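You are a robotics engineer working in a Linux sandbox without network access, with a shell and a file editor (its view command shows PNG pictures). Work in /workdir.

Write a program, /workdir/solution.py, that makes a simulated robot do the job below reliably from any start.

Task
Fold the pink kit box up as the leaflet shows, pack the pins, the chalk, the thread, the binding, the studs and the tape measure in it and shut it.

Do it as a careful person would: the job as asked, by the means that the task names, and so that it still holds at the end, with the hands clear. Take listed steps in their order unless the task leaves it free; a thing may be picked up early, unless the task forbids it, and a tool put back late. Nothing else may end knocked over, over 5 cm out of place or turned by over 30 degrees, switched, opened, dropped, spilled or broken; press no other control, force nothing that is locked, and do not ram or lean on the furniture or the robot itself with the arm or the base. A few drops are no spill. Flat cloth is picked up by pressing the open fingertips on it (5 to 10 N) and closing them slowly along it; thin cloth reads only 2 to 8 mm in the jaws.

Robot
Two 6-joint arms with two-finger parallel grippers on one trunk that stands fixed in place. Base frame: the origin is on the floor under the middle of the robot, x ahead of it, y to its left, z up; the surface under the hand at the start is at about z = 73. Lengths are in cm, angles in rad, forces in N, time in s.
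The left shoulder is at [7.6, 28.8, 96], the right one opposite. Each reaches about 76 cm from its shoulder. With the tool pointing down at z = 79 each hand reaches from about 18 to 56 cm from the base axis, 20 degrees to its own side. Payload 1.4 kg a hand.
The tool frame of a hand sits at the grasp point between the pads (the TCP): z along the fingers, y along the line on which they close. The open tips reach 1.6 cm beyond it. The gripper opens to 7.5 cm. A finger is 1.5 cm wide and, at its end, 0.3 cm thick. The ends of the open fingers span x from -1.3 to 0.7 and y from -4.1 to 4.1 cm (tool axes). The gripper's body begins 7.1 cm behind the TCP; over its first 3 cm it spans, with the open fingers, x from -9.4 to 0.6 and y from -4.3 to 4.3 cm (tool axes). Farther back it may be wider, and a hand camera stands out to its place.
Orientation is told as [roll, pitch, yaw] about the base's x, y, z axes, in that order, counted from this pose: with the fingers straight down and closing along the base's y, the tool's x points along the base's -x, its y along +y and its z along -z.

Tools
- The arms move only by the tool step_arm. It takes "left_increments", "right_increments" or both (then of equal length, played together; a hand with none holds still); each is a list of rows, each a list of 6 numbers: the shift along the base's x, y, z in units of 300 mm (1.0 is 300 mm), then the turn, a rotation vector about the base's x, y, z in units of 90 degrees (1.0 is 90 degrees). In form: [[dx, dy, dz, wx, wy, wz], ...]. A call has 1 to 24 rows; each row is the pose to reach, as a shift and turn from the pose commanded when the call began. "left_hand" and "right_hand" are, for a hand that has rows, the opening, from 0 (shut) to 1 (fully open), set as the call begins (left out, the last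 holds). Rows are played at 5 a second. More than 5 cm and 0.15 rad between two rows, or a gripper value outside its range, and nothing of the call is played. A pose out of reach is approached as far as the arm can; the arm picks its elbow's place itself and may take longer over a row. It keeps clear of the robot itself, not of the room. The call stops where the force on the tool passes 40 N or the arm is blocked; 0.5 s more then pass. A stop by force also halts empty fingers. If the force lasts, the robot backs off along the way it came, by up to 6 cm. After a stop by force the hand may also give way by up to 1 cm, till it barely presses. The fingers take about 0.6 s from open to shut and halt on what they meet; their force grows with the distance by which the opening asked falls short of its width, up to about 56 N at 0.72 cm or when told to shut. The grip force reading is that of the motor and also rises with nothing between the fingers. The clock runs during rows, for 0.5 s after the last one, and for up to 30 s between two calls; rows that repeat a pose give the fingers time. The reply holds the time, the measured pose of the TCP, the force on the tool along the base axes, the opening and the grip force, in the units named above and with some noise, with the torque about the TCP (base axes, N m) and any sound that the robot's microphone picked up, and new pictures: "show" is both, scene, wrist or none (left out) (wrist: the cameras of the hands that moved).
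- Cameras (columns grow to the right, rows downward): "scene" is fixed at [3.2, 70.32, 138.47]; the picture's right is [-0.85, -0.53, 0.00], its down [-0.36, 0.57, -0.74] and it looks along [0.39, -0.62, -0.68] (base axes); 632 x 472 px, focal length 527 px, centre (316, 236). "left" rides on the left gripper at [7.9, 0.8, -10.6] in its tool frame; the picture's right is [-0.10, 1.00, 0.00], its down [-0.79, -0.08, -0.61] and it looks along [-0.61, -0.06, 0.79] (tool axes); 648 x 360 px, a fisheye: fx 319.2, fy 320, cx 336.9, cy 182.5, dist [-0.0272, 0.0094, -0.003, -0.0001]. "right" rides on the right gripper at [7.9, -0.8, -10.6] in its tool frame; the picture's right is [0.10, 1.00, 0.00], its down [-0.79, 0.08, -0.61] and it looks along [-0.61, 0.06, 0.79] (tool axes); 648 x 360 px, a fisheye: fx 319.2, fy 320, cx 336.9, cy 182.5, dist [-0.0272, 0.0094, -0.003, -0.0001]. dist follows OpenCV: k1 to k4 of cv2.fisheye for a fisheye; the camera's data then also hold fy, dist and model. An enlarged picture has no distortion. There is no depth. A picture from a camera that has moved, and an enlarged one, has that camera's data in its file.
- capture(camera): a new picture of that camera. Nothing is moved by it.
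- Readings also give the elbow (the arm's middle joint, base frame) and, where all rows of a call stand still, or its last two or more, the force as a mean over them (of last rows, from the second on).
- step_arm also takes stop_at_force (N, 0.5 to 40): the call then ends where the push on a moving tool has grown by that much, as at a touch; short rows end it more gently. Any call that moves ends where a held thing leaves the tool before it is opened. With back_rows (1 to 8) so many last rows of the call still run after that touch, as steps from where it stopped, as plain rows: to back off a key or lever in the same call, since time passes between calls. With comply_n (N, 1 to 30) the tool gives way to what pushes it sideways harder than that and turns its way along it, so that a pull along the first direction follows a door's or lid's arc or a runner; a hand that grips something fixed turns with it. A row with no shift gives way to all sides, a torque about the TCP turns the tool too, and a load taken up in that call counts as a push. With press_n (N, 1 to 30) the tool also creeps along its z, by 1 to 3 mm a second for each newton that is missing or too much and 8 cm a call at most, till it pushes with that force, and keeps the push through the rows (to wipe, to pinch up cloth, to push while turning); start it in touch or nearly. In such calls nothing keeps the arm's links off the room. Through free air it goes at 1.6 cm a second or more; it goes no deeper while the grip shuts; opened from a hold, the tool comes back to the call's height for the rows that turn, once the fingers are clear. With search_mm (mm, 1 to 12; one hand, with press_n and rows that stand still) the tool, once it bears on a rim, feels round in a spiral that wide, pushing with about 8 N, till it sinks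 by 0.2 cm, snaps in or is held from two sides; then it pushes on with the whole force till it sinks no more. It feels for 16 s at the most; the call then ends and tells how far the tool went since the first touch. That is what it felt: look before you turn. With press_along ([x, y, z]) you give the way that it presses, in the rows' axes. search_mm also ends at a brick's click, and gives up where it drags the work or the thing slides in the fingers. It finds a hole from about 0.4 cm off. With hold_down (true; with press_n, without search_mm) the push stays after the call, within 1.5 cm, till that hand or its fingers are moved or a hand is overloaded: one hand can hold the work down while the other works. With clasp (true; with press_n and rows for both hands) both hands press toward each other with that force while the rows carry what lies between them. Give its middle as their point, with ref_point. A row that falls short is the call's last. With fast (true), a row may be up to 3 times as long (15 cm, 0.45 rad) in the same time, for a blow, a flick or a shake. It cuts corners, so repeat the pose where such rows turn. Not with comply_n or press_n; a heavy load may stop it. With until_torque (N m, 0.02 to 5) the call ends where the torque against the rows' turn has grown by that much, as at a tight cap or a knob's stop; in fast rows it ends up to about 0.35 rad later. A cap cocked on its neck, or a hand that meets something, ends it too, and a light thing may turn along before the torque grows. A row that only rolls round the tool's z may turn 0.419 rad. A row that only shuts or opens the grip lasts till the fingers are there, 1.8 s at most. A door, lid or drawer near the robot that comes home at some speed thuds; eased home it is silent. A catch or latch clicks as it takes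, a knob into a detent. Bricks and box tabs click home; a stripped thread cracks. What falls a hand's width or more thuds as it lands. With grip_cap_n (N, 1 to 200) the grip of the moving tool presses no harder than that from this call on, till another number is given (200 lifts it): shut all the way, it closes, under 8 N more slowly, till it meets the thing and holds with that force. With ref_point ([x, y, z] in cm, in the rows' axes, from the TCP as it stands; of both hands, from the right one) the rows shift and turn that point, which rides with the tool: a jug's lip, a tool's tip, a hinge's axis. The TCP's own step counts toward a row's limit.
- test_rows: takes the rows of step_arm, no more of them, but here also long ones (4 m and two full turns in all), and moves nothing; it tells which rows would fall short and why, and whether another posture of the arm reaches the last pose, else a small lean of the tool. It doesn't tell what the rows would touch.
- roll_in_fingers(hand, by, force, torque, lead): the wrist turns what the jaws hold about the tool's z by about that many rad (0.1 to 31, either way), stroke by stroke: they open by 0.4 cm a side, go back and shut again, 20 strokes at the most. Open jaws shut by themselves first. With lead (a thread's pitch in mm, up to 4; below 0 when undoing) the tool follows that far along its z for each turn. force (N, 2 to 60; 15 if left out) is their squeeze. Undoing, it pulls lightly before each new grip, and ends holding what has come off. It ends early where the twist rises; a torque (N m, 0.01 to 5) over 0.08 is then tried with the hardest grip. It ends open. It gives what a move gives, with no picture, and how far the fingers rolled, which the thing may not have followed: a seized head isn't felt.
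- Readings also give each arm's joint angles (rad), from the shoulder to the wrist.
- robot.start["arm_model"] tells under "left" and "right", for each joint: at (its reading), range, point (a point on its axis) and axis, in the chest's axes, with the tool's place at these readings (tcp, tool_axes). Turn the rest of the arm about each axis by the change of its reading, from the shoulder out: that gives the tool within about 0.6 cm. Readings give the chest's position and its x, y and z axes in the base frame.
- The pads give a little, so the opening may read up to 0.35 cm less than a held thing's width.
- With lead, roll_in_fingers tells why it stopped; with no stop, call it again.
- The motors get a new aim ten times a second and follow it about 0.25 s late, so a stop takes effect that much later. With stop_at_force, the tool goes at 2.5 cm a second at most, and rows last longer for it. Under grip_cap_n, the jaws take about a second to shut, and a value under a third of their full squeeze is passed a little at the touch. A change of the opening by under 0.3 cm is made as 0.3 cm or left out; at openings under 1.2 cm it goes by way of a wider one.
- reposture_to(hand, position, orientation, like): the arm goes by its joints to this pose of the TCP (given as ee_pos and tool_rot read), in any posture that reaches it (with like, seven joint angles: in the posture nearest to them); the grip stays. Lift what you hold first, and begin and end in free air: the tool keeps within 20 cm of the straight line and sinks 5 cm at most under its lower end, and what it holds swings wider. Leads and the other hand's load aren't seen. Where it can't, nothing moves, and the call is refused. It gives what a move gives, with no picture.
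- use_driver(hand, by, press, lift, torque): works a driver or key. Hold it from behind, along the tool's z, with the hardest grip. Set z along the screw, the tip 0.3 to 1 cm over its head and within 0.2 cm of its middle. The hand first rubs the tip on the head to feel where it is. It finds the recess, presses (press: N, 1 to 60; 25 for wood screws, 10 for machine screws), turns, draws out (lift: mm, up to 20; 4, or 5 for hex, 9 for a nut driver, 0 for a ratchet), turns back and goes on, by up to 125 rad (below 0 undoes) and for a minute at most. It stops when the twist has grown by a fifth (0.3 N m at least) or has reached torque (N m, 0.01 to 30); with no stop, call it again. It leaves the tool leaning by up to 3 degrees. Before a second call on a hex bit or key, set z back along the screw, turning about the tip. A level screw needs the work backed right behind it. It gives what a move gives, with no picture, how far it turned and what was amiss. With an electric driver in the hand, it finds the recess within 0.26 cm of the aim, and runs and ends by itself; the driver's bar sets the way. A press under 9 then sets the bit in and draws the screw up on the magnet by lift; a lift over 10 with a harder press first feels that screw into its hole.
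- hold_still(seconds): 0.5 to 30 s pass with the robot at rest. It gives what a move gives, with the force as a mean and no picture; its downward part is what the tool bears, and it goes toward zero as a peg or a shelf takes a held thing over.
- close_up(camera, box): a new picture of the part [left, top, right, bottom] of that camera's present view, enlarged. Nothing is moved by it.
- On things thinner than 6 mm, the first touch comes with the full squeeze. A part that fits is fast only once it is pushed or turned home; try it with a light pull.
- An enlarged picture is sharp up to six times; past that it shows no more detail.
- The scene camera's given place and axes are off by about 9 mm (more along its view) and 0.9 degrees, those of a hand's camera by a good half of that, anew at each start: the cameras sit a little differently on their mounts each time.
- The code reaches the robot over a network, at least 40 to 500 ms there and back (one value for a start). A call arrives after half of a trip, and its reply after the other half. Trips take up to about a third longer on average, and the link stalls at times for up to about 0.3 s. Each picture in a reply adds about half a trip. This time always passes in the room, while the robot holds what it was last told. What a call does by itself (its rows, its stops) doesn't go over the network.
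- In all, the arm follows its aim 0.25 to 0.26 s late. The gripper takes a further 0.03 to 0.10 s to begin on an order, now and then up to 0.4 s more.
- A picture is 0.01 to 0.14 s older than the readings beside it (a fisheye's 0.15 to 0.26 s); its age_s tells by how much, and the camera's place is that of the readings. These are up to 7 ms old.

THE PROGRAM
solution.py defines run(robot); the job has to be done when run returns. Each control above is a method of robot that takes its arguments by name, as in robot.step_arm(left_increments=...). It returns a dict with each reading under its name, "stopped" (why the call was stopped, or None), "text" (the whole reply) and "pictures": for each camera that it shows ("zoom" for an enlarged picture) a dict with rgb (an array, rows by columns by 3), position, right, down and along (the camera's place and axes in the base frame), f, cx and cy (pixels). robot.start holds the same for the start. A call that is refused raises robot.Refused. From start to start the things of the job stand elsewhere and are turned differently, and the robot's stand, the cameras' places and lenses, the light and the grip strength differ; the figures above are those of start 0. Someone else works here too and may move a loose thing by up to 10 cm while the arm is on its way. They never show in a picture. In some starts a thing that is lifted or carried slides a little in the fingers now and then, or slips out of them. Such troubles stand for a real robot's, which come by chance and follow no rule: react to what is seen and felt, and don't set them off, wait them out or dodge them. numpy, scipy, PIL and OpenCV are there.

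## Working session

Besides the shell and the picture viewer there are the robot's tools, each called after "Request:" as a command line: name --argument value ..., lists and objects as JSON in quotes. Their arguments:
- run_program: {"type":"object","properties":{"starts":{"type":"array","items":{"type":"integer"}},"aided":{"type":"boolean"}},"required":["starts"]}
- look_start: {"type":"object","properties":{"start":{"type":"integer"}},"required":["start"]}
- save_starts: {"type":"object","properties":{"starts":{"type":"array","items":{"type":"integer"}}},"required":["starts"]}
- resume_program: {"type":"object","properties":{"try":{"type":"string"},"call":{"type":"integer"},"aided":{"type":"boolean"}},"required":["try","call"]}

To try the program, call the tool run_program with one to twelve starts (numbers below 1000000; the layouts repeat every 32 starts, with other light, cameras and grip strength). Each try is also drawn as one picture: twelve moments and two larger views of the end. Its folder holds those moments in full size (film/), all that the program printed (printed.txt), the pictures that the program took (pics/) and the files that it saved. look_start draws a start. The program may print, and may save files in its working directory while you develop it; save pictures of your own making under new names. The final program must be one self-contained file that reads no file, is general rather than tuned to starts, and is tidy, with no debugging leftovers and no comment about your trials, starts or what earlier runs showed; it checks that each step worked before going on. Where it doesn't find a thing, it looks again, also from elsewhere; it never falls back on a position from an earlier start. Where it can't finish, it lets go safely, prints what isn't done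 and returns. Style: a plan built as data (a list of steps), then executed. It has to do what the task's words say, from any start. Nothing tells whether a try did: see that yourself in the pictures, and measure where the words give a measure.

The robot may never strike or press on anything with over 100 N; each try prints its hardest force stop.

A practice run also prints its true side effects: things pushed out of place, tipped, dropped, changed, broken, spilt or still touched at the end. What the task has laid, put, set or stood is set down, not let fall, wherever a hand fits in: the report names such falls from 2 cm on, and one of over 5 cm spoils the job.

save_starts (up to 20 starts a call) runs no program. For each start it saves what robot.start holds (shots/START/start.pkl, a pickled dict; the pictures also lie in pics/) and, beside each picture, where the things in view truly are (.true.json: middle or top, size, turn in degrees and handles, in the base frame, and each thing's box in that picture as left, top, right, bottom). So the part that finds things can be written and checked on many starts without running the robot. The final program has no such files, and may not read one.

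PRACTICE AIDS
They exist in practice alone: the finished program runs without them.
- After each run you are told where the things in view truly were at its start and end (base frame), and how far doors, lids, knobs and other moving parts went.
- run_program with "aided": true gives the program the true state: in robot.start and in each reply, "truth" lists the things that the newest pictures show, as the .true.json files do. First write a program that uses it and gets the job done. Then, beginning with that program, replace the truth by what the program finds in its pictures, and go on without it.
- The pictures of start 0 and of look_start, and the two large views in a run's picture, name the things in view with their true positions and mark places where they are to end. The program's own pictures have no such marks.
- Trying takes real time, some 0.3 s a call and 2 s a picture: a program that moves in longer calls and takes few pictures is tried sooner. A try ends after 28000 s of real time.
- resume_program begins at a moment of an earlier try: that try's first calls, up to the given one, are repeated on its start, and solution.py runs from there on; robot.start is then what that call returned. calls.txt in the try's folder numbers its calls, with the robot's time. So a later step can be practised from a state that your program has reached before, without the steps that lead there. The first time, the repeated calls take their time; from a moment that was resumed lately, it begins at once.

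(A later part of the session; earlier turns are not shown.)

```bash
cd /workdir && sed -n 1,420p dev/lib.py
```

```text
import numpy as np, cv2, pickle, re
from PIL import Image
from scipy.spatial.transform import Rotation as Rot
np.set_printoptions(precision=2,suppress=True,linewidth=200)
DOWN=np.diag([-1.,1.,-1.])
Z=np.array([0,0,1.])
def unit(v):
    v=np.asarray(v,float); return v/np.linalg.norm(v)
def rot(axis,deg): return Rot.from_rotvec(unit(axis)*np.radians(deg)).as_matrix()
def rv(R): return Rot.from_matrix(R).as_rotvec()
def frame(z,x):
    z=unit(z); x=np.asarray(x,float); x=unit(x-z*(x@z)); return np.stack([x,np.cross(z,x),z],1)
class Quit(Exception): pass
def run(robot):
    try: main(Rig(robot))
    except Quit: print('QUIT')
class Rig:
    def __init__(s,robot):
        s.r=robot; s.eye='left'; s.last=robot.start; s.cmd={}; s.truth={}; s.log=[]
        s.note(robot.start)
        if 'left_ee_pos' not in robot.start: s.note(robot.hold_still(seconds=.5))
        for h in('left','right'): s.cmd[h]=s.pose(h)
    def note(s,r):
        for t in r.get('truth',[]): s.truth[t['name'].replace('pink kit box ','')]=dict(t,at=r.get('time',s.last.get('time')))
        if 'left_ee_pos' in r: s.last=r
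        return r
    def pose(s,h):
        return np.array(s.last[h+'_ee_pos']),Rot.from_euler('xyz',s.last[h+'_tool_rot']).as_matrix()@DOWN
    def force(s,h): return np.array(s.last.get(h+'_mean force',s.last[h+'_wrist_force']))
    def move(s,left=None,right=None,step=4.0,turn=0.13,grips={},show='none',hold=0,**kw):
        ways={h:w for h,w in(('left',left),('right',right)) if w is not None}
        n=max(len(w) for w in ways.values()); s.eye=list(ways)[0]
        rows={h:[] for h in ways}; cur={h:s.cmd[h] for h in ways}
        for i in range(n):
            tg={h:w[min(i,len(w)-1)] for h,w in ways.items()}
            k=max(max(np.linalg.norm(tg[h][0]-cur[h][0])/step,np.linalg.norm(rv(tg[h][1]@cur[h][1].T))/turn) for h in ways)
            k=max(1,int(np.ceil(k)))
            for h in ways:
                w=rv(tg[h][1]@cur[h][1].T)
                for j in range(1,k+1): rows[h].append((cur[h][0]+(tg[h][0]-cur[h][0])*j/k,Rot.from_rotvec(w*j/k).as_matrix()@cur[h][1]))
            cur=tg
        for h in ways: rows[h]+=[rows[h][-1]]*hold
        N=len(next(iter(rows.values())))
        for h in ways:
            m=[min(margin(h,*x),clear(h,*x)+.2) for x in rows[h]]
            if min(m)<0.0: print('LIMIT',h,rows[h][int(np.argmin(m))][0],ik(h,*rows[h][int(np.argmin(m))]),clear(h,*rows[h][int(np.argmin(m))])); raise Quit
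        for a in range(0,N,24):
            args=dict(kw)
            for h in ways:
                p0,R0=s.cmd[h]
                args[h+'_increments']=[[float(v) for v in np.r_[(p-p0)/30,rv(R@R0.T)/(np.pi/2)]] for p,R in rows[h][a:a+24]]
                if h in grips: args[h+'_hand']=grips[h]
            r=s.note(s.r.step_arm(show=show if a+24>=N else 'none',**args))
            if r['stopped']:
                print('STOP',r['stopped'])
                old=dict(s.cmd)
                for h in('left','right'): s.cmd[h]=s.pose(h)
                if 'held thing' not in r['stopped']: raise Quit
                for h in old:
                    if h not in ways: s.move(**{h:[old[h]]},step=1.5)
                i=a+int(re.search(r'row (\d+)',r['stopped']).group(1))-1
                return s.move(**{h:rows[h][i:] for h in ways},step=step,turn=turn,show=show,**kw)
            for h in ways: s.cmd[h]=rows[h][a:a+24][-1]
            s.log.append((dict(s.cmd),{k:v for k,v in r.items() if k not in("pictures","text")},dict(s.truth))); pickle.dump(s.log,open('log.pkl','wb'))
            if 'short' in r['text']: print([l for l in r['text'].split('\n') if 'short' in l]); raise Quit
            for l in r['text'].split('\n'):
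                if 'sound' in l or 'click' in l: print('   >>',l)
        return r
    def go(s,h,p=None,R=None,grip=None,**kw):
        p=s.cmd[h][0] if p is None else np.array(p,float); R=s.cmd[h][1] if R is None else R
        return s.move(**{h:[(p,R)]},grips={} if grip is None else {h:grip},**kw)
    def zoom(s,P,size,name=None,cam='scene'):
        p=s.r.capture(camera='scene')['pictures']['scene']
        q=np.array(P)-p['position']; d=q@p['along']
        u=p['cx']+p['f']*q@p['right']/d; v=p['cy']+p['f']*q@p['down']/d
        w=min(315,p['f']*size/2/d); hh=min(235,w*.75)
        u=np.clip(u,w,632-w); v=np.clip(v,hh,472-hh)
        r=s.note(s.r.close_up(camera='scene',box=[int(u-w),int(v-hh),int(u+w),int(v+hh)]))
        z=r['pictures']['zoom']
        if name: Image.fromarray(z['rgb']).save(name+'.png')
        return z
    def angles(s):
        return ' '.join(f"{''.join(w[0] for w in k.split())}={t['now']:.0f}{'' if t.get('at') and t['at']>s.last['time']-1.5 else '?'}" for k,t in s.truth.items() if 'now' in t and abs(t['now'])>0.5 and (not hasattr(s,'only') or any(o in k for o in s.only)))
    def box(s):
        b=s.truth['pink kit box']; return np.array(b['centre']),rot(Z,b['yaw'])
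    def say(s,tag,h):
        b=s.truth.get('pink kit box',{})
        print(f"{s.last['time']:.1f}",tag,h[0],'p',s.pose(h)[0],'cmd-p',s.cmd[h][0]-s.pose(h)[0],'F',s.force(h),'w',s.last[h+'_grip_width'],'|',b.get('centre'),b.get('yaw'),b.get('tilt'),s.angles())
LIM=np.array([[-2.58,3.02],[-1.536,2.059],[0.035,3.054],[-1.536,1.536],[0.035,3.107],[-2.059,2.059]])
def ik(h,p,R):
    sg=1 if h=='left' else -1
    W=p-16.65*R[:,2]-4.35*R[:,0]-[6,30*sg,96]
    a=np.arctan2(W[1],W[0]); e=np.array([np.cos(a),np.sin(a),0]); n=np.cross(Z,e)
    z=R[:,2]; u=unit(z-n*(z@n)); q=W-7.4*u; r,zz=q@e-2.0,q[2]; D=np.hypot(r,zz)
    L1,L2=26.4,25.22
    if D>L1+L2-.01 or D<3: return np.full(6,9.)+D-L1-L2
    up=np.arctan2(zz,r)+np.arccos((L1*L1+D*D-L2*L2)/(2*L1*D))
    fo=np.arctan2(zz-L1*np.sin(up),r-L1*np.cos(up)); pu=np.arctan2(u[2],u@e)
    if pu>1.6: pu-=2*np.pi
    x0=np.cross(n,u); y0=np.cross(z,x0)
    return np.array([-sg*a,np.pi/2-up,0.24+up-fo,fo-pu-0.24,np.pi/2+sg*np.arcsin(z@n),-sg*np.arctan2(R[:,0]@y0,R[:,0]@x0)])
def margin(h,p,R):
    q=ik(h,np.asarray(p,float),R); return np.minimum(q-LIM[:,0],LIM[:,1]-q).min()
def wz(g,h,name,box=(150,40,510,240)):
    r=g.note(g.r.close_up(camera=h,box=list(box))); Image.fromarray(r['pictures']['zoom']['rgb']).save(name+'.png')
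def chain(h,q):
    sg=1 if h=='left' else -1
    a=-sg*q[0]; e=np.array([np.cos(a),np.sin(a),0]); n=np.cross(Z,e)
    d=lambda t:e*np.cos(t)+Z*np.sin(t)
    up=np.pi/2-q[1]; fo=up+.24-q[2]; pu=fo-.24-q[3]; b=sg*(q[4]-np.pi/2); r=-sg*q[5]
    P1=np.array([6,30*sg,96.]); P2=P1+2*e; P3=P2+26.4*d(up); P4=P3+25.22*d(fo); u=d(pu); P5=P4+7.4*u
    z=u*np.cos(b)+n*np.sin(b); x0=np.cross(n,u); y0=np.cross(z,x0); x=x0*np.cos(r)+y0*np.sin(r)
    R=np.stack([x,np.cross(z,x),z],1); p=P5+16.65*z+4.35*x
    return p,R,np.array([P1,P2,P3,P4,P5,P5]),np.array([-sg*Z,n,n,n,-sg*x0,-sg*z])
def jac(h,q,at=None):
    p,R,P,A=chain(h,q); p=p if at is None else at
    return np.vstack([np.cross(A,(p-P)/100).T,A.T])
KP=np.array([80,80,80,10,10,10.])
def lean(h,p,R,at,F):
    q=ik(h,p,R)
    if q[0]>8: return p,R
    d=jac(h,q,at)[:3].T@np.array(F,float)/KP; off=np.linalg.norm(chain(h,q+d)[0]-p)
    return chain(h,q+d*min(1,8.3/max(off,1e-6)))[:2]
def upd(g): g.note(g.r.capture(camera=g.eye))
class Crease:
    def __init__(s,h,o,out,side=1,psi=0):
        s.h,s.o,s.out,s.side,s.psi=h,np.array(o,float),unit(out),side,psi
    def R0(s,t):
        t=np.radians(t); return frame(-Z*np.cos(t)-s.out*np.sin(t),s.side*np.cross(Z,s.out))
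    def tip(s,u,v,t,off=0,F=0,H=0,share=0):
        R=s.R0(t)@rot([0,1,0],s.psi); at=s.o+s.out*u+Z*v; y=R[:,1]*np.sign(R[:,1]@s.out)
        return lean(s.h,at-y*off-1.6*R[:,2],R,at-2*share*y*off,-F*Z-H*s.out)
    def grip(s,a,r,F=0):
        R0=s.R0(90-a); R=R0@rot([0,1,0],s.psi); o=s.o+.15*Z
        return lean(s.h,o-r*R0[:,2]-1.6*R[:,2],R,o,-F*Z)
def hinge(g,h,xy,out,test,psis=(0,),off=0):
    c,B=g.box(); c[2]=73.0; best=None
    for psi in psis:
        for side in(1,-1):
            k=Crease(h,c+B@[*xy,0]+off*side*np.cross(Z,B@[*out,0]),B@[*out,0],side,psi); m=min(ease(h,*p) for p in test(k))
            if best is None or m>best[0]: best=m,k
        if best[0]>.08: break
    print('margin',round(best[0],2),best[1].side,best[1].psi); return best[1]
def span(L,d,th,t):
    th,t=np.radians([th,t]); return d*np.cos(t)+L*np.cos(th-t)+.15*np.sin(th-t)
def stick(L,d,h,t):
    t=np.radians(t); return np.degrees(t+np.arcsin(np.clip((h+d*np.sin(t))/L,-1,1)))
def tell(g,k,tag,look=True):
    if look: upd(g)
    p,R=g.pose(k.h); w=g.last[k.h+'_grip_width']; y=R[:,1]*np.sign(R[:,1]@k.out); a=p+1.6*R[:,2]-y*w/2-k.o; b=g.truth['pink kit box']
    print(g.last['time'],tag,f'u={a@k.out:.2f} v={a[2]:.2f} t={np.degrees(np.arcsin(y[2])):.0f} w={w} G={g.last[k.h+"_grasp_force"]} Fo={g.force(k.h)@k.out:.1f} Fz={g.force(k.h)[2]:.1f}','|',b['centre'][:2],b['yaw'],g.angles())
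def pinch(g,h,xy,out,L,rest=0,d=1.2,top=42,F=20,cap=8,H=3,off=0):
    k=hinge(g,h,xy,out,lambda k:[k.tip(-d,.3,-t,-3,f) for t in(0,top) for f in(0,F)],off=off)
    w1=span(L,d,rest,0); w=min(7.5,w1+1.3); u=w1-d+.8-w; hh=L*np.sin(np.radians(rest))
    fly(g,h,k.tip(u,9,2.5,-w/2),w/7.5)
    g.move(**{h:[k.tip(u,1.2,2.5,-w/2)]})
    g.move(**{h:[k.tip(u,.3,2.5,-w/2),k.tip(u,.3,2.5,-w/2,8,share=.5)]},step=.5,hold=1)
    g.move(**{h:[k.tip(-d,.3,2.5,-w1/2,8,share=.5)]},hold=2,grips={h:(w1-.05)/7.5},grip_cap_n=20)
    g.move(**{h:[k.tip(-d,.3,2.5,-w1/2,F,H,share=.4)]},step=.8)
    g.move(**{h:[k.tip(-d,.3,2.5,-w1/2,F,H,share=.4)]},hold=2,grips={h:(w1-2.5)/7.5},grip_cap_n=cap); tell(g,k,'squeeze')
    g.move(**{h:[k.tip(-d,.3,-t,-span(L,d,stick(L,d,hh,t),t)/2,F,H) for t in np.linspace(0,top,8)]},hold=1); tell(g,k,'rolled')
    g.move(**{h:[k.tip(-d,.3,-top,-3.4,F*.6)]},hold=1,grips={h:6.8/7.5})
    g.move(**{h:[k.tip(-d,.3,-top,-3.4),k.tip(-d-1.5,2,-top,-3.4),k.tip(0,8,0)]},step=2); tell(g,k,'let')
def grab(g,h,xy,out,L,rest,to,t0=40,w=2.8,off=0):
    k=hinge(g,h,xy,out,lambda k:[k.tip(L+1.5,3,t0,w/2)]+[k.grip(a,2.6,f) for a in(90-t0,90,to) for f in(0,5)],(0,10,-10,20,-20,30,-30),off)
    ue,ve=L*np.cos(np.radians(rest)),L*np.sin(np.radians(rest)); vo=max(.45+.75*abs(np.sin(np.radians(k.psi))),ve-2.2*np.cos(np.radians(t0))); uo=ue-(ve-vo)*np.tan(np.radians(t0))+.15
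    k.r=L-(ve-vo)/np.cos(np.radians(t0))-.3
    fly(g,h,k.tip(ue+1.8,8,0,w/2),w/7.5); g.move(**{h:[k.tip(ue+1.8,4,t0,w/2)]})
    g.move(**{h:[k.tip(ue+1.8,vo+.8,t0,w/2)]})
    g.move(**{h:[k.tip(ue+1.2,vo,t0,w/2),k.tip(uo,vo,t0,w/2)]},step=.7,hold=1); tell(g,k,'under')
    g.move(**{h:[k.tip(uo,vo,t0,.7)]},grips={h:1.4/7.5},grip_cap_n=40,hold=1); tell(g,k,'near')
    g.move(**{h:[k.tip(uo,vo+.3,t0,.15)]},grips={h:0},hold=4); tell(g,k,'grip')
    g.move(**{h:[k.grip(90-t0,k.r,4)]},step=.6,hold=1); tell(g,k,'align')
    if to>90-t0: g.move(**{h:[k.grip(a,k.r,5) for a in np.linspace(90-t0,to,14)]},hold=1); tell(g,k,'over')
    return k
def drop(g,k,to,back=90,L=4.82):
    h=k.h
    g.move(**{h:[k.grip(a,k.r,3) for a in np.linspace(to,back,7)]},hold=1)
    g.move(**{h:[k.grip(back,k.r)]},grips={h:.4},hold=2)
    g.move(**{h:[k.grip(back,L+3)]}); tell(g,k,'clear')
def carry(g,k,to,c1,yaw1,back=90):
    h=k.h
    g.move(**{h:[k.grip(a,k.r,3) for a in np.linspace(to,back,7)]},hold=1); upd(g)
    c,B=g.box(); c[2]=73; y0=g.truth['pink kit box']['yaw']; o=B.T@(k.o-c); out=B.T@k.out; ways=[]
    for s in np.linspace(0,1,8)[1:]:
        Bs=rot(Z,y0+s*(yaw1-y0)); k.o=c+s*(np.r_[c1,73]-c)+Bs@o; k.out=Bs@out; ways.append(k.grip(back,k.r+.15))
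    g.move(**{h:ways},step=2,hold=1); drop(g,k,back,back)
def hold(g,h,at,R,F=18):
    p=at-1.6*R[:,2]
    g.move(**{h:[(p+[0,0,8],R)]},grips={h:0}); g.move(**{h:[(p+[0,0,1.2],R)]})
    g.move(**{h:[(p,R),lean(h,p,R,at,[0,0,-F])]},step=.5,hold=1)
def now(g,name): return g.truth[name]['now']
def flap(g,h,xy,out,L,name,to,need=20,d=1.2,off=0):
    rest=0
    for i in range(3):
        pinch(g,h,xy,out,L,rest,d,off=off); rest=sum(now(g,n) for n in name.split('+'))
        if rest>=need: break
    return grab(g,h,xy,out,L,rest,to,off=off*.6)
def dwell(g,s): g.note(g.r.hold_still(seconds=s))
def state(g,tag,*hs):
    upd(g); b=g.truth['pink kit box']; print(g.last['time'],tag,*[f'{h[0]}F{g.force(h)} w={g.last[h+"_grip_width"]}' for h in hs],b['centre'],b['yaw'],b['tilt'],g.angles())
def leaning(az,tilt,roll):
    e=rot(Z,az)@[1,0,0]; z=-Z*np.cos(np.radians(tilt))+e*np.sin(np.radians(tilt)); return frame(z,-e)@rot(Z,roll)
def holder(g,h,xy,az,tilt,roll,F=22):
    c,B=g.box(); c[2]=73.3; at=c+B@[*xy,0]; R=leaning(az,tilt,roll); p=at-1.6*R[:,2]
    fly(g,h,(p+[0,0,9],R),0); g.move(**{h:[(p+[0,0,1.4],R)]})
    g.move(**{h:[(p+[0,0,.2],R),lean(h,p,R,at,[0,0,-F])]},step=.6,hold=1); g.held=h,p,R,at
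def unhold(g,park=None):
    h,p,R,at=g.held; g.move(**{h:[(p,R),(p+[0,0,9],R)]},step=2)
    if park is not None: g.go(h,park,DOWN)
def ear(g,h,sx,sy,side,to=145,r=3.2,depth=2.6,wait=10):
    c,B=g.box(); c[2]=73.15; a=np.radians(side)
    up=B@[sx*np.cos(a),0,np.sin(a)]; inn=B@[-sx*np.sin(a),0,np.cos(a)]; fw=B@[0,sy,0]; o=c+B@[sx*10.65,sy*7.82,0]
    def P(psi,s,z=0):
        d=fw*np.cos(np.radians(psi))+inn*np.sin(np.radians(psi)); return o+d*r+up*(4.64-depth+1.6+z),frame(-up,s*d)
    m,s=max((min(ease(h,*P(x,s)) for x in(0,35,70,105,to)),s) for s in(1,-1)); print('margin',m)
    fly(g,h,P(0,s,5),.4); g.move(**{h:[P(0,s)]},step=1.5)
    g.move(**{h:[P(0,s)]},grips={h:0},grip_cap_n=25,hold=4); state(g,'grip',h)
    g.move(**{h:[P(x,s) for x in np.linspace(0,to,20)]},hold=1); dwell(g,wait); state(g,'over',h)
    g.move(**{h:[P(x,s) for x in np.linspace(to,.56*to,9)]},hold=1)
    g.move(**{h:[P(.56*to,s)]},grips={h:.3},hold=2); g.move(**{h:[P(.56*to,s,6)]}); state(g,'clear',h)
_S=np.array([(0,4,.4,1.6),(-1,4,-3,2.5),(-.8,4.7,-5.9,2.8),(-4.6,4.4,-4.8,2.7),(-7.9,4.95,-6.65,2.5)])
SPH=np.r_[_S,_S*[1,-1,1,1],[(-4.35,0,-9,4.5),(-4.35,0,-13,3.3),(-4.35,0,-16.65,3.4),(8.6,.8,-12.4,2.2),(4.8,0,-12.4,1.7),(1,0,-13,1.8)]]
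def balls(h,p,R): return p+(SPH[:,:3]*[1,1 if h=='left' else -1,1])@R.T
def clear(h,p,R):
    Q=balls(h,p,R); q=np.abs(Q-[0,0,82.8])-[15.4,43,3]; d=np.linalg.norm(np.maximum(q,0),axis=-1)+np.minimum(q.max(-1),0)
    q=np.stack([np.hypot(Q[:,0]-7,abs(Q[:,1])-30)-5.8,np.abs(Q[:,2]-96)-10],-1); d2=np.linalg.norm(np.maximum(q,0),axis=-1)+np.minimum(q.max(-1),0)
    return (np.minimum(d,d2)-SPH[:,3]).min()
def ease(h,p,R): return min(margin(h,p,R),clear(h,p,R)/10-.03)
def fly(g,h,pose,grip=None,floor=79.5):
    q0,q1=ik(h,*g.cmd[h]),ik(h,*pose)
    def line(a,b): n=int(abs(b-a).max()/.1)+1; return [chain(h,a+(b-a)*s)[:2] for s in np.linspace(0,1,n+1)[1:]]
    def high(q,r,z):
        sg=1 if h=='left' else -1; e=rot(Z,-sg*np.degrees(q[0]))@[1,0,0]; v=ik(h,np.array([6,30*sg,z])+e*r,frame(-Z,-e)); v[5]=q[5]; return v
    low=lambda w:(balls(h,*w)[:,2]-SPH[:,3]).min(); floor=min(floor,low(g.cmd[h]),low(pose))-.3; need=min(2,clear(h,*g.cmd[h]),clear(h,*pose))-.2
    for via in[[]]+[[high((q0+q1)/2,r,z)] for r,z in((30,88),(30,94))]+[[high(q0,r,z),high(q1,r,z)] for r,z in((30,88),(30,94),(26,98))]:
        qs=[q0]+via+[q1]; way=sum((line(a,b) for a,b in zip(qs,qs[1:])),[])
        if all(clear(h,*w)>need and low(w)>floor for w in way): break
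    else: print('NO WAY',h); raise Quit
    g.move(**{h:way},grips={} if grip is None else {h:grip})
def wake(g,cmd=None):
    for c in('left','right','scene'): g.note(g.r.capture(camera=c))
    g.note(g.r.hold_still(seconds=.5))
    for h in('left','right'): g.cmd[h]=g.pose(h) if cmd is None else (np.array(cmd[h][0]),np.array(cmd[h][1]))
    print('wake',[g.cmd[h][0]-g.pose(h)[0] for h in g.cmd])
def e2(a): a=np.radians(a); return np.array([np.cos(a),np.sin(a)])
def at2(k,uv,t,off=0,F=(0,0)):
    R=k.R0(t)@rot([0,1,0],k.psi); at=k.o+k.out*uv[0]+Z*uv[1]; y=R[:,1]*np.sign(R[:,1]@k.out)
    return lean(k.h,at-y*off-1.6*R[:,2],R,at,k.out*F[0]+Z*F[1])
def raise_front(g,k):
    h=k.h; k.o=k.o-k.out*5.48
    def W(phi,a,f): return at2(k,np.array([0,.15])+4.82*e2(phi)+.66*e2((phi+a)/2)+k.r*e2(a),90-a,0,f*e2(phi+90))
    g.move(**{h:[W(phi,a,f) for phi,a,f in zip(np.linspace(0,90,12),np.linspace(50,100,12),[0,3]+[5]*10)]},hold=2); state(g,'raised',h); dwell(g,8); state(g,'held',h)
    g.move(**{h:[W(phi,a,f) for phi,a,f in zip(np.linspace(90,52,6),np.linspace(100,72,6),np.linspace(5,0,6))]},hold=1)
    g.move(**{h:[W(52,72,0)]},grips={h:.4},hold=2); p,R=g.cmd[h]; g.go(h,p-5*R[:,2]); state(g,'let',h)
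def roll_over(g,k):
    h=k.h; w=3.9; k.psi=0
    g.move(**{h:[at2(k,(7.5,13),0,-w/2),at2(k,(7.5,7.2),0,-w/2)]},grips={h:w/7.5})
    g.move(**{h:[at2(k,(4.5,7.4),0,-w/2),at2(k,(2,8),0,-w/2,(-2,0)),at2(k,(0,8),0,-w/2,(-3,0)),at2(k,(-1.2,7.6),0,-w/2,(-4,-2))]},step=1,hold=1); tell(g,k,'push')
    g.move(**{h:[at2(k,(-2.1,6.5),0,-w/2,(-2,-5)),at2(k,(-2.3,5),0,-w/2,(0,-6))]},step=.8,hold=1); tell(g,k,'flat')
    for u,v,w in((-2.3,3.8,3.4),(-1.9,3,2.7),(-1.3,2.2,1.9),(-.8,2,0)):
        g.move(**{h:[at2(k,(u,v),0,-max(w,1)/2,(0,-6 if w else -3))]},grips={h:w/7.5},grip_cap_n=200,step=.4,hold=2 if w else 6); tell(g,k,'close')
    def P(v,b,F=0):
        R=k.R0(0)@rot([0,1,0],b); p=k.o-.33*k.out+Z*v-1.6*R[:,2]
        return lean(h,p,R,p-9.4*R[:,0]-6.6*R[:,2],-F*Z)
    g.move(**{h:[P(2.8,0)]},grips={h:0},grip_cap_n=12,hold=3); tell(g,k,'eased')
    g.move(**{h:[P(2.8,24)]},hold=1); tell(g,k,'pitched')
    for F,cap in((20,12),(28,8),(31,8),(31,5),(31,14),(31,8)):
        g.move(**{h:[P(1.5,24,F)]},grips={h:0},grip_cap_n=cap,hold=12,step=.5); tell(g,k,'press%d %d'%(F,cap))
    g.move(**{h:[P(2.5,24)]},hold=1); tell(g,k,'up')
    g.move(**{h:[P(2.5,24)]},grips={h:.4},hold=2); tell(g,k,'open')
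    g.move(**{h:[P(7,24)]}); tell(g,k,'done')
# ---- box model
PANELS={'floor':(None,None,None,(-10.65,10.65,-8.16,8.16)),
 'front wall':('floor',(0,-8.16),(0,-1),(-10.8,10.8,-12.98,-8.16)),
 'wall top':('front wall',(0,-12.98),(0,-1),(-10.3,10.3,-13.64,-12.98)),
 'inner wall':('wall top',(0,-13.64),(0,-1),(-10.2,10.2,-18.26,-13.64)),
 'back wall':('floor',(0,8.16),(0,1),(-10.68,10.68,8.16,12.98)),
 'lid':('back wall',(0,12.98),(0,1),(-10.2,10.2,12.98,28.22)),
 'lid flap':('lid',(0,28.22),(0,1),(-9.4,9.4,28.22,32.14))}
for _s,_n in((-1,'left'),(1,'right')):
    PANELS[_n+' side']=('floor',(_s*10.65,0),(_s,0),(*sorted((_s*10.65,_s*15.47)),-7.85,7.85))
    PANELS[_n+' front ear']=(_n+' side',(_s*13,-7.82),(0,-1),(*sorted((_s*10.93,_s*15.29)),-13.8,-7.82))
    PANELS[_n+' back ear']=(_n+' side',(_s*13,7.82),(0,1),(*sorted((_s*10.93,_s*15.29)),7.82,13.33))
    PANELS[_n+' lid wing']=('lid',(_s*10.2,20.5),(_s,0),(*sorted((_s*10.2,_s*14.22)),14.5,27.5))
def placed(ang,c=(0,0,73.15),B=np.eye(3)):
    T={}
    for n,(par,o,out,_) in PANELS.items():
        if par is None: T[n]=B,np.array(c,float); continue
        R,t=T[par]; H=rot(np.cross([*out,0],Z),ang.get(n,0)); o=np.array([*o,0.]); T[n]=R@H,t+R@(o-H@o)
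    return T
def gap(P,T,skip=()):
    best=np.full(P.shape[:-1],99.)
    for n,(R,t) in T.items():
        if n in skip: continue
        x0,x1,y0,y1=PANELS[n][3]; q=np.abs((P-t)@R-[(x0+x1)/2,(y0+y1)/2,0])-[(x1-x0)/2,(y1-y0)/2,.15]
        best=np.minimum(best,np.linalg.norm(np.maximum(q,0),axis=-1))
    return best
def hull(h,w,above=2.5):
    P=[]
    for u in(1,2,3,4,5,5.8,6.65,7.8):
        if u<above: continue
        x=np.interp(u,(0,1.05,3.25,5.2,6.2,6.65),(-.65,-1.35,-3.35,-5.35,-7.35,-9.4))
        P+=[(a,s*(w/2+y),1.6-u,0) for a in np.linspace(x,.6,int((.6-x)/1.6)+2) for s in(1,-1) for y in(0,.25+.344*min(u,6.7))]
    P+=[(a,b,1.6-u,0) for a in np.linspace(-9.4,.6,7) for b in np.linspace(-4.4,4.4,5) for u in(8.4,10.3)]
    P+=[(-4.4,0,1.6-u,3) for u in(13,16,19,22)]+[(a,.4 if h=='left' else -.4,-12.2,.7) for a in(0,1.5,3,4.5,6)]+[(8.3,.8 if h=='left' else -.8,-12,2)]
    return np.array(P)
def room(h,pose,w,T,skip=(),above=2.5):
    H=hull(h,w,above); P=pose[0]+H[:,:3]@pose[1].T
    return (np.minimum(gap(P,T,skip),P[:,2]-73)-H[:,3]).min()
def model(g,**over):
    c,B=g.box(); c[2]=73.15; a={n:g.truth[n]['now'] for n in PANELS if n in g.truth and 'now' in g.truth[n]}; a.update({k.replace('_',' '):v for k,v in over.items()})
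    return placed(a,c,B)
def skeleton(h,pose):
    J=chain(h,ik(h,*pose))[2]; return np.r_[balls(h,*pose),np.linspace(J[2],J[3],7),[(J[3]+J[4])/2]]
RAD=np.r_[SPH[:,3],np.full(8,3.6)]
def apart(a,b):
    return (np.linalg.norm(skeleton(*a[:2])[:,None]-skeleton(*b[:2]),axis=-1)-RAD[:,None]-RAD).min()
def hold_at(g,h,xy,F=15,others=(),w=0,z=73.3):
    c,B=g.box(); c[2]=z; at=c+B@[*xy,0]; T=model(g); opts=[]; o='left' if h=='right' else 'right'
    for az in range(0,360,15):
        for tilt in(15,25,35,45):
            for roll in range(-180,180,30):
                R=leaning(az,tilt,roll); p=at-1.6*R[:,2]; m=min(ease(h,p,R),ease(h,p+9*Z,R))
                if m>.1: opts.append((m,az,tilt,roll,p,R))
    best=None
    for m,az,tilt,roll,p,R in opts:
        sc=min(m*5,1.5)
        if best and sc<=best[0]: continue
        sc=min(sc,room(h,(p,R),w,T)*1.3)
        if best and sc<=best[0]: continue
        sc=min([sc]+[apart((h,(p,R),w),(o,x,4))/6 for x in others])-tilt/300
        if best is None or sc>best[0]: best=sc,az,tilt,roll,p,R
    print('holder',np.round(best[:4],2)); p,R=best[4:]
    fly(g,h,(p+9*Z,R),w/7.5,82); g.move(**{h:[(p+1.4*Z,R)]})
    g.move(**{h:[(p+.2*Z,R),lean(h,p,R,at,[0,0,-F])]},step=.6,hold=1); g.held=h,p,R,at
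def ear(g,h,sx,sy,side,to=155,r=4.3,depth=2.2,wait=15,hold=None):
    c,B=g.box(); c[2]=73.15; a=np.radians(side)
    up=B@[sx*np.cos(a),0,np.sin(a)]; inn=B@[-sx*np.sin(a),0,np.cos(a)]; fw=B@[0,sy,0]; o=c+B@[sx*10.65,sy*7.82,0]
    def P(psi,s,z=0):
        d=fw*np.cos(np.radians(psi))+inn*np.sin(np.radians(psi)); return o+d*r+up*(4.64-depth+1.6+z),frame(-up,s*d)
    m,s=max((min(ease(h,*P(x,s)) for x in(0,35,70,105,to)),s) for s in(1,-1)); print('margin',round(m,2),'side',s)
    if s>0: to=min(to,148); r=4.7
    if hold: hold_at(g,'right',hold,10,[P(x,s) for x in(0,50,100,to)])
    fly(g,h,P(0,s,5),.4); g.move(**{h:[P(0,s)]},step=1.5)
    g.move(**{h:[P(0,s)]},grips={h:0},grip_cap_n=25,hold=4); state(g,'grip',h)
    g.move(**{h:[P(x,s) for x in np.linspace(0,to,20)]},hold=1); dwell(g,wait); state(g,'over',h)
    g.move(**{h:[P(x,s) for x in np.linspace(to,.58*to,9)]},hold=1)
    g.move(**{h:[P(.58*to,s)]},grips={h:.3},hold=2); g.move(**{h:[P(.58*to,s,6)]}); state(g,'clear',h)
    if hold: unhold(g)
def slide(g,h,xy,out,c1,yaw1,a=90,r=2.4):
    upd(g); c,B=g.box(); c[2]=73; y0=g.truth['pink kit box']['yaw']; y0+=360*round((yaw1-y0)/360)
    def way(k):
        W=[]
        for s in np.linspace(0,1,12):
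            Bs=rot(Z,y0+s*(yaw1-y0)); W.append(Crease(h,c+s*(np.r_[c1,73]-c)+Bs@[*xy,0],Bs@[*out,0],k.side,k.psi).grip(a,r))
        return W
    k=hinge(g,h,xy,out,way,(0,10,-10,20,-20,30,-30)); W=way(k)
    fly(g,h,(W[0][0]+5*Z,W[0][1]),.45); g.move(**{h:[W[0]]},step=1.5); g.move(**{h:[W[0]]},grips={h:0},grip_cap_n=40,hold=4)
    g.move(**{h:W},step=2,hold=2); g.truth['pink kit box']=dict(centre=[*c1,73.1],yaw=yaw1,tilt=0); g.move(**{h:[W[-1]]},grips={h:.4},hold=2); g.move(**{h:[(W[-1][0]+6*Z,W[-1][1])]}); state(g,'slid',h)
def wallgrip(g,h,xy,out,psis,r=2.6,L=4.82,cap=40,F=0):
    k=hinge(g,h,xy,out,lambda k:[k.grip(90,r),k.grip(90,r+6)],psis); k.r=r; P=k.grip(90,r)
    fly(g,h,(P[0]+5*Z,P[1]),.45); g.move(**{h:[P]},step=1.5); g.move(**{h:[P]},grips={h:0},grip_cap_n=cap,hold=4)
    if F: g.move(**{h:[k.grip(90,r,F)]},step=1)
    return k
def edge(th,beta=None):
    b=np.interp(th,(0,60,105,180),(0,48,90,90)) if beta is None else beta
    return np.array([8.16,.15])+4.82*e2(b)+15.24*e2(th)
def lift(g,h,to=58,x=0,f=90):
    k=hinge(g,h,(x,28.22),(0,1),lambda k:[k.grip(f,2),k.grip(f,8)]); k.o=k.o-28.22*k.out
    W=lambda th,r=1.9:at2(k,edge(th)+r*e2(th+f),90-f-th)
    fly(g,h,W(0,7),.45); g.move(**{h:[W(0)]},step=1.5); g.move(**{h:[W(0)]},grips={h:0},grip_cap_n=40,hold=4)
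    g.move(**{h:[W(t) for t in np.linspace(0,to,12)]},hold=1); state(g,'lifted',h); dwell(g,15)
    g.move(**{h:[W(t) for t in np.linspace(to,.45*to,6)]},hold=1)
    g.move(**{h:[W(.45*to)]},grips={h:.4},hold=2); p,R=g.cmd[h]; g.go(h,p-5*R[:,2]); state(g,'let',h); k.o=k.o-x*np.cross(k.out,Z); return k
def push(g,k,th0):
    h=k.h
    def W(th,back=0,F=0,D=None):
        t=np.interp(th,(16,40,100,180),(15,25,35,10)); a=max(th,109-t); D=D or np.interp(th,(16,25,85,120),(4.5,5.7,3.4,4))
        return at2(k,edge(th)-D*e2(a)+(.4+back)*e2(a-90),t,0,(0,-F))
    def sweep(a,b,D0=None,D1=None):
        n=int(abs(b-a)/4)+2; g.move(**{h:[W(t,D=D0 and D0+(D1-D0)*i/(n-1)) for i,t in enumerate(np.linspace(a,b,n))]},hold=1,step=1); state(g,'at%d'%b,h)
    P=W(th0,1.5); p,R=g.cmd[h]; g.move(**{h:[(p+[0,0,3],R),(P[0]+[0,0,14]+2*k.out,P[1]),(P[0]+[0,0,4]+k.out,P[1])]},grips={h:0}); g.move(**{h:[P]})
    sweep(th0,120); dwell(g,10); sweep(120,88,4,6)
    _,p,R,at=g.held; g.move(right=[(p,R),(p-5*R[:,2],R)],step=2); state(g,'alone',h)
    c,B=g.box(); c[2]=73; j=Crease('right',c+B@[4,-8.31,0],-k.out,-1,0)
    H=lambda u,v,t=50:at2(j,(u,v),t)
    g.move(right=[H(3,9),H(2,3.9)]); g.move(right=[H(.8,3.9),H(.2,3.9)],step=.7,hold=1); tell(g,j,'hook')
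    tuck(g,k,j)
def tuck(g,k,jb,f0=57,s=2.5,rho=2.7):
    c,B=g.box(); c[2]=73; j=Crease('right',c+B@[1,0,0],B@[0,-1,0],-1,0); h='left'
    def Wl(th,F=0,Fb=0):
        b=np.interp(th,(0,60,105,180),(0,48,90,90)); tip=np.array([8.16,.15])+4.82*e2(b)+6.3*e2(th)+.4*e2(th-90)
        t=min(52,np.degrees(np.arccos((8.55-tip[0])/7.5))) if th>120 else 52
        return at2(k,tip,t,-3.75,F*e2(th+90)+[-Fb,0])
    p,R=g.cmd[h]; g.move(left=[(p+5*k.out-Z,R),Wl(58)],step=2); g.move(left=[Wl(58)],grips={h:1},hold=2)
    g.move(left=[Wl(t,np.interp(t,(65,100),(0,4))) for t in np.linspace(58,135,20)],hold=1); state(g,'135',h)
    g.move(left=[Wl(t,4) for t in np.linspace(135,153,5)],hold=1); state(g,'153',h); tell(g,k,'L',0); g.zoom([30,8,80],32,'z1')
    g.move(right=[at2(jb,(4,5),50),at2(jb,(8,14),30)],step=2); state(g,'free',h)
    E=lambda a:e2(90-a); N=lambda a:e2(180-a)
    C=lambda l:np.array([-8.3,4.95])+15.24*E(l)
    U=lambda l:C(l)-s*E(l)+.15*N(l)
    def top(l,t,w,up=0,F=0): return at2(j,U(l)+up*N(l),t,-w/2,-F*N(l))
    def both(l,f,rho):
        a,b=U(l),C(l)+rho*E(l+f)+.15*N(l+f); w=np.linalg.norm(b-a); F=max(0,f-f0)*.1/rho
        return at2(j,b,np.degrees(np.arctan2(a[1]-b[1],b[0]-a[0])),w/2,-F*N(l+f)),w,F*N(l+f)[0]
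    p,R=top(54,15,7.5); g.move(right=[(p+3*Z+6*j.out,R),(p+3*Z,R),(p,R)],grips={'right':1})
    g.move(right=[top(l,np.interp(l,(54,68),(15,9)),7.5,0,np.interp(l,(58,68),(0,2.5))) for l in np.linspace(54,66,4)],step=1.5,hold=1); state(g,'captured','right'); g.zoom([30,8,80],32,'z2')
    for l,f,rho in((66,50,3.5),(66,64,3.2),(66,78,2.7),(66,92,2.3),(67,105,2.1),(73,104,2.1),(79,103,2.1)):
        P,w,F=both(l,f,rho); servo(g,'right',P,1,grips={'right':w/7.5},grip_cap_n=200); tell(g,j,'fold %d %d w%.2f'%(l,f,w),0); state(g,'','left')
        if l in(67,79): g.zoom([30,8,80],32,'z3%d'%l)
    g.move(right=[top(79,5,w,0,1)],step=.5,hold=1); state(g,'let','right')
    g.move(right=[top(l,0,w+2,0,3) for l in(80,84,88,91)]+[top(91,0,w+2,0,7)],grips={'right':(w+2)/7.5},step=.6,hold=3); state(g,'home','right'); dwell(g,10)
    p,R=g.cmd[h]; g.move(right=[top(91,0,w+2),top(91,0,w+2,8)],left=[(p+k.out+2*Z,R),(p+4*k.out+8*Z,R)],step=1.5,hold=1); state(g,'up','right')
    for i in range(2): dwell(g,30); state(g,'later')
    g.zoom([30,8,76],32,'z4')
def iron(g,k,a0,to,wait,L,r=2.4):
    h=k.h
    def T(a,t,w,lift=0,F=0): return at2(k,np.array([0,.15])+r*e2(a)+(.15+lift)*e2(a-90),t,w/2,F*e2(a+90))
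    t0=90-a0
```

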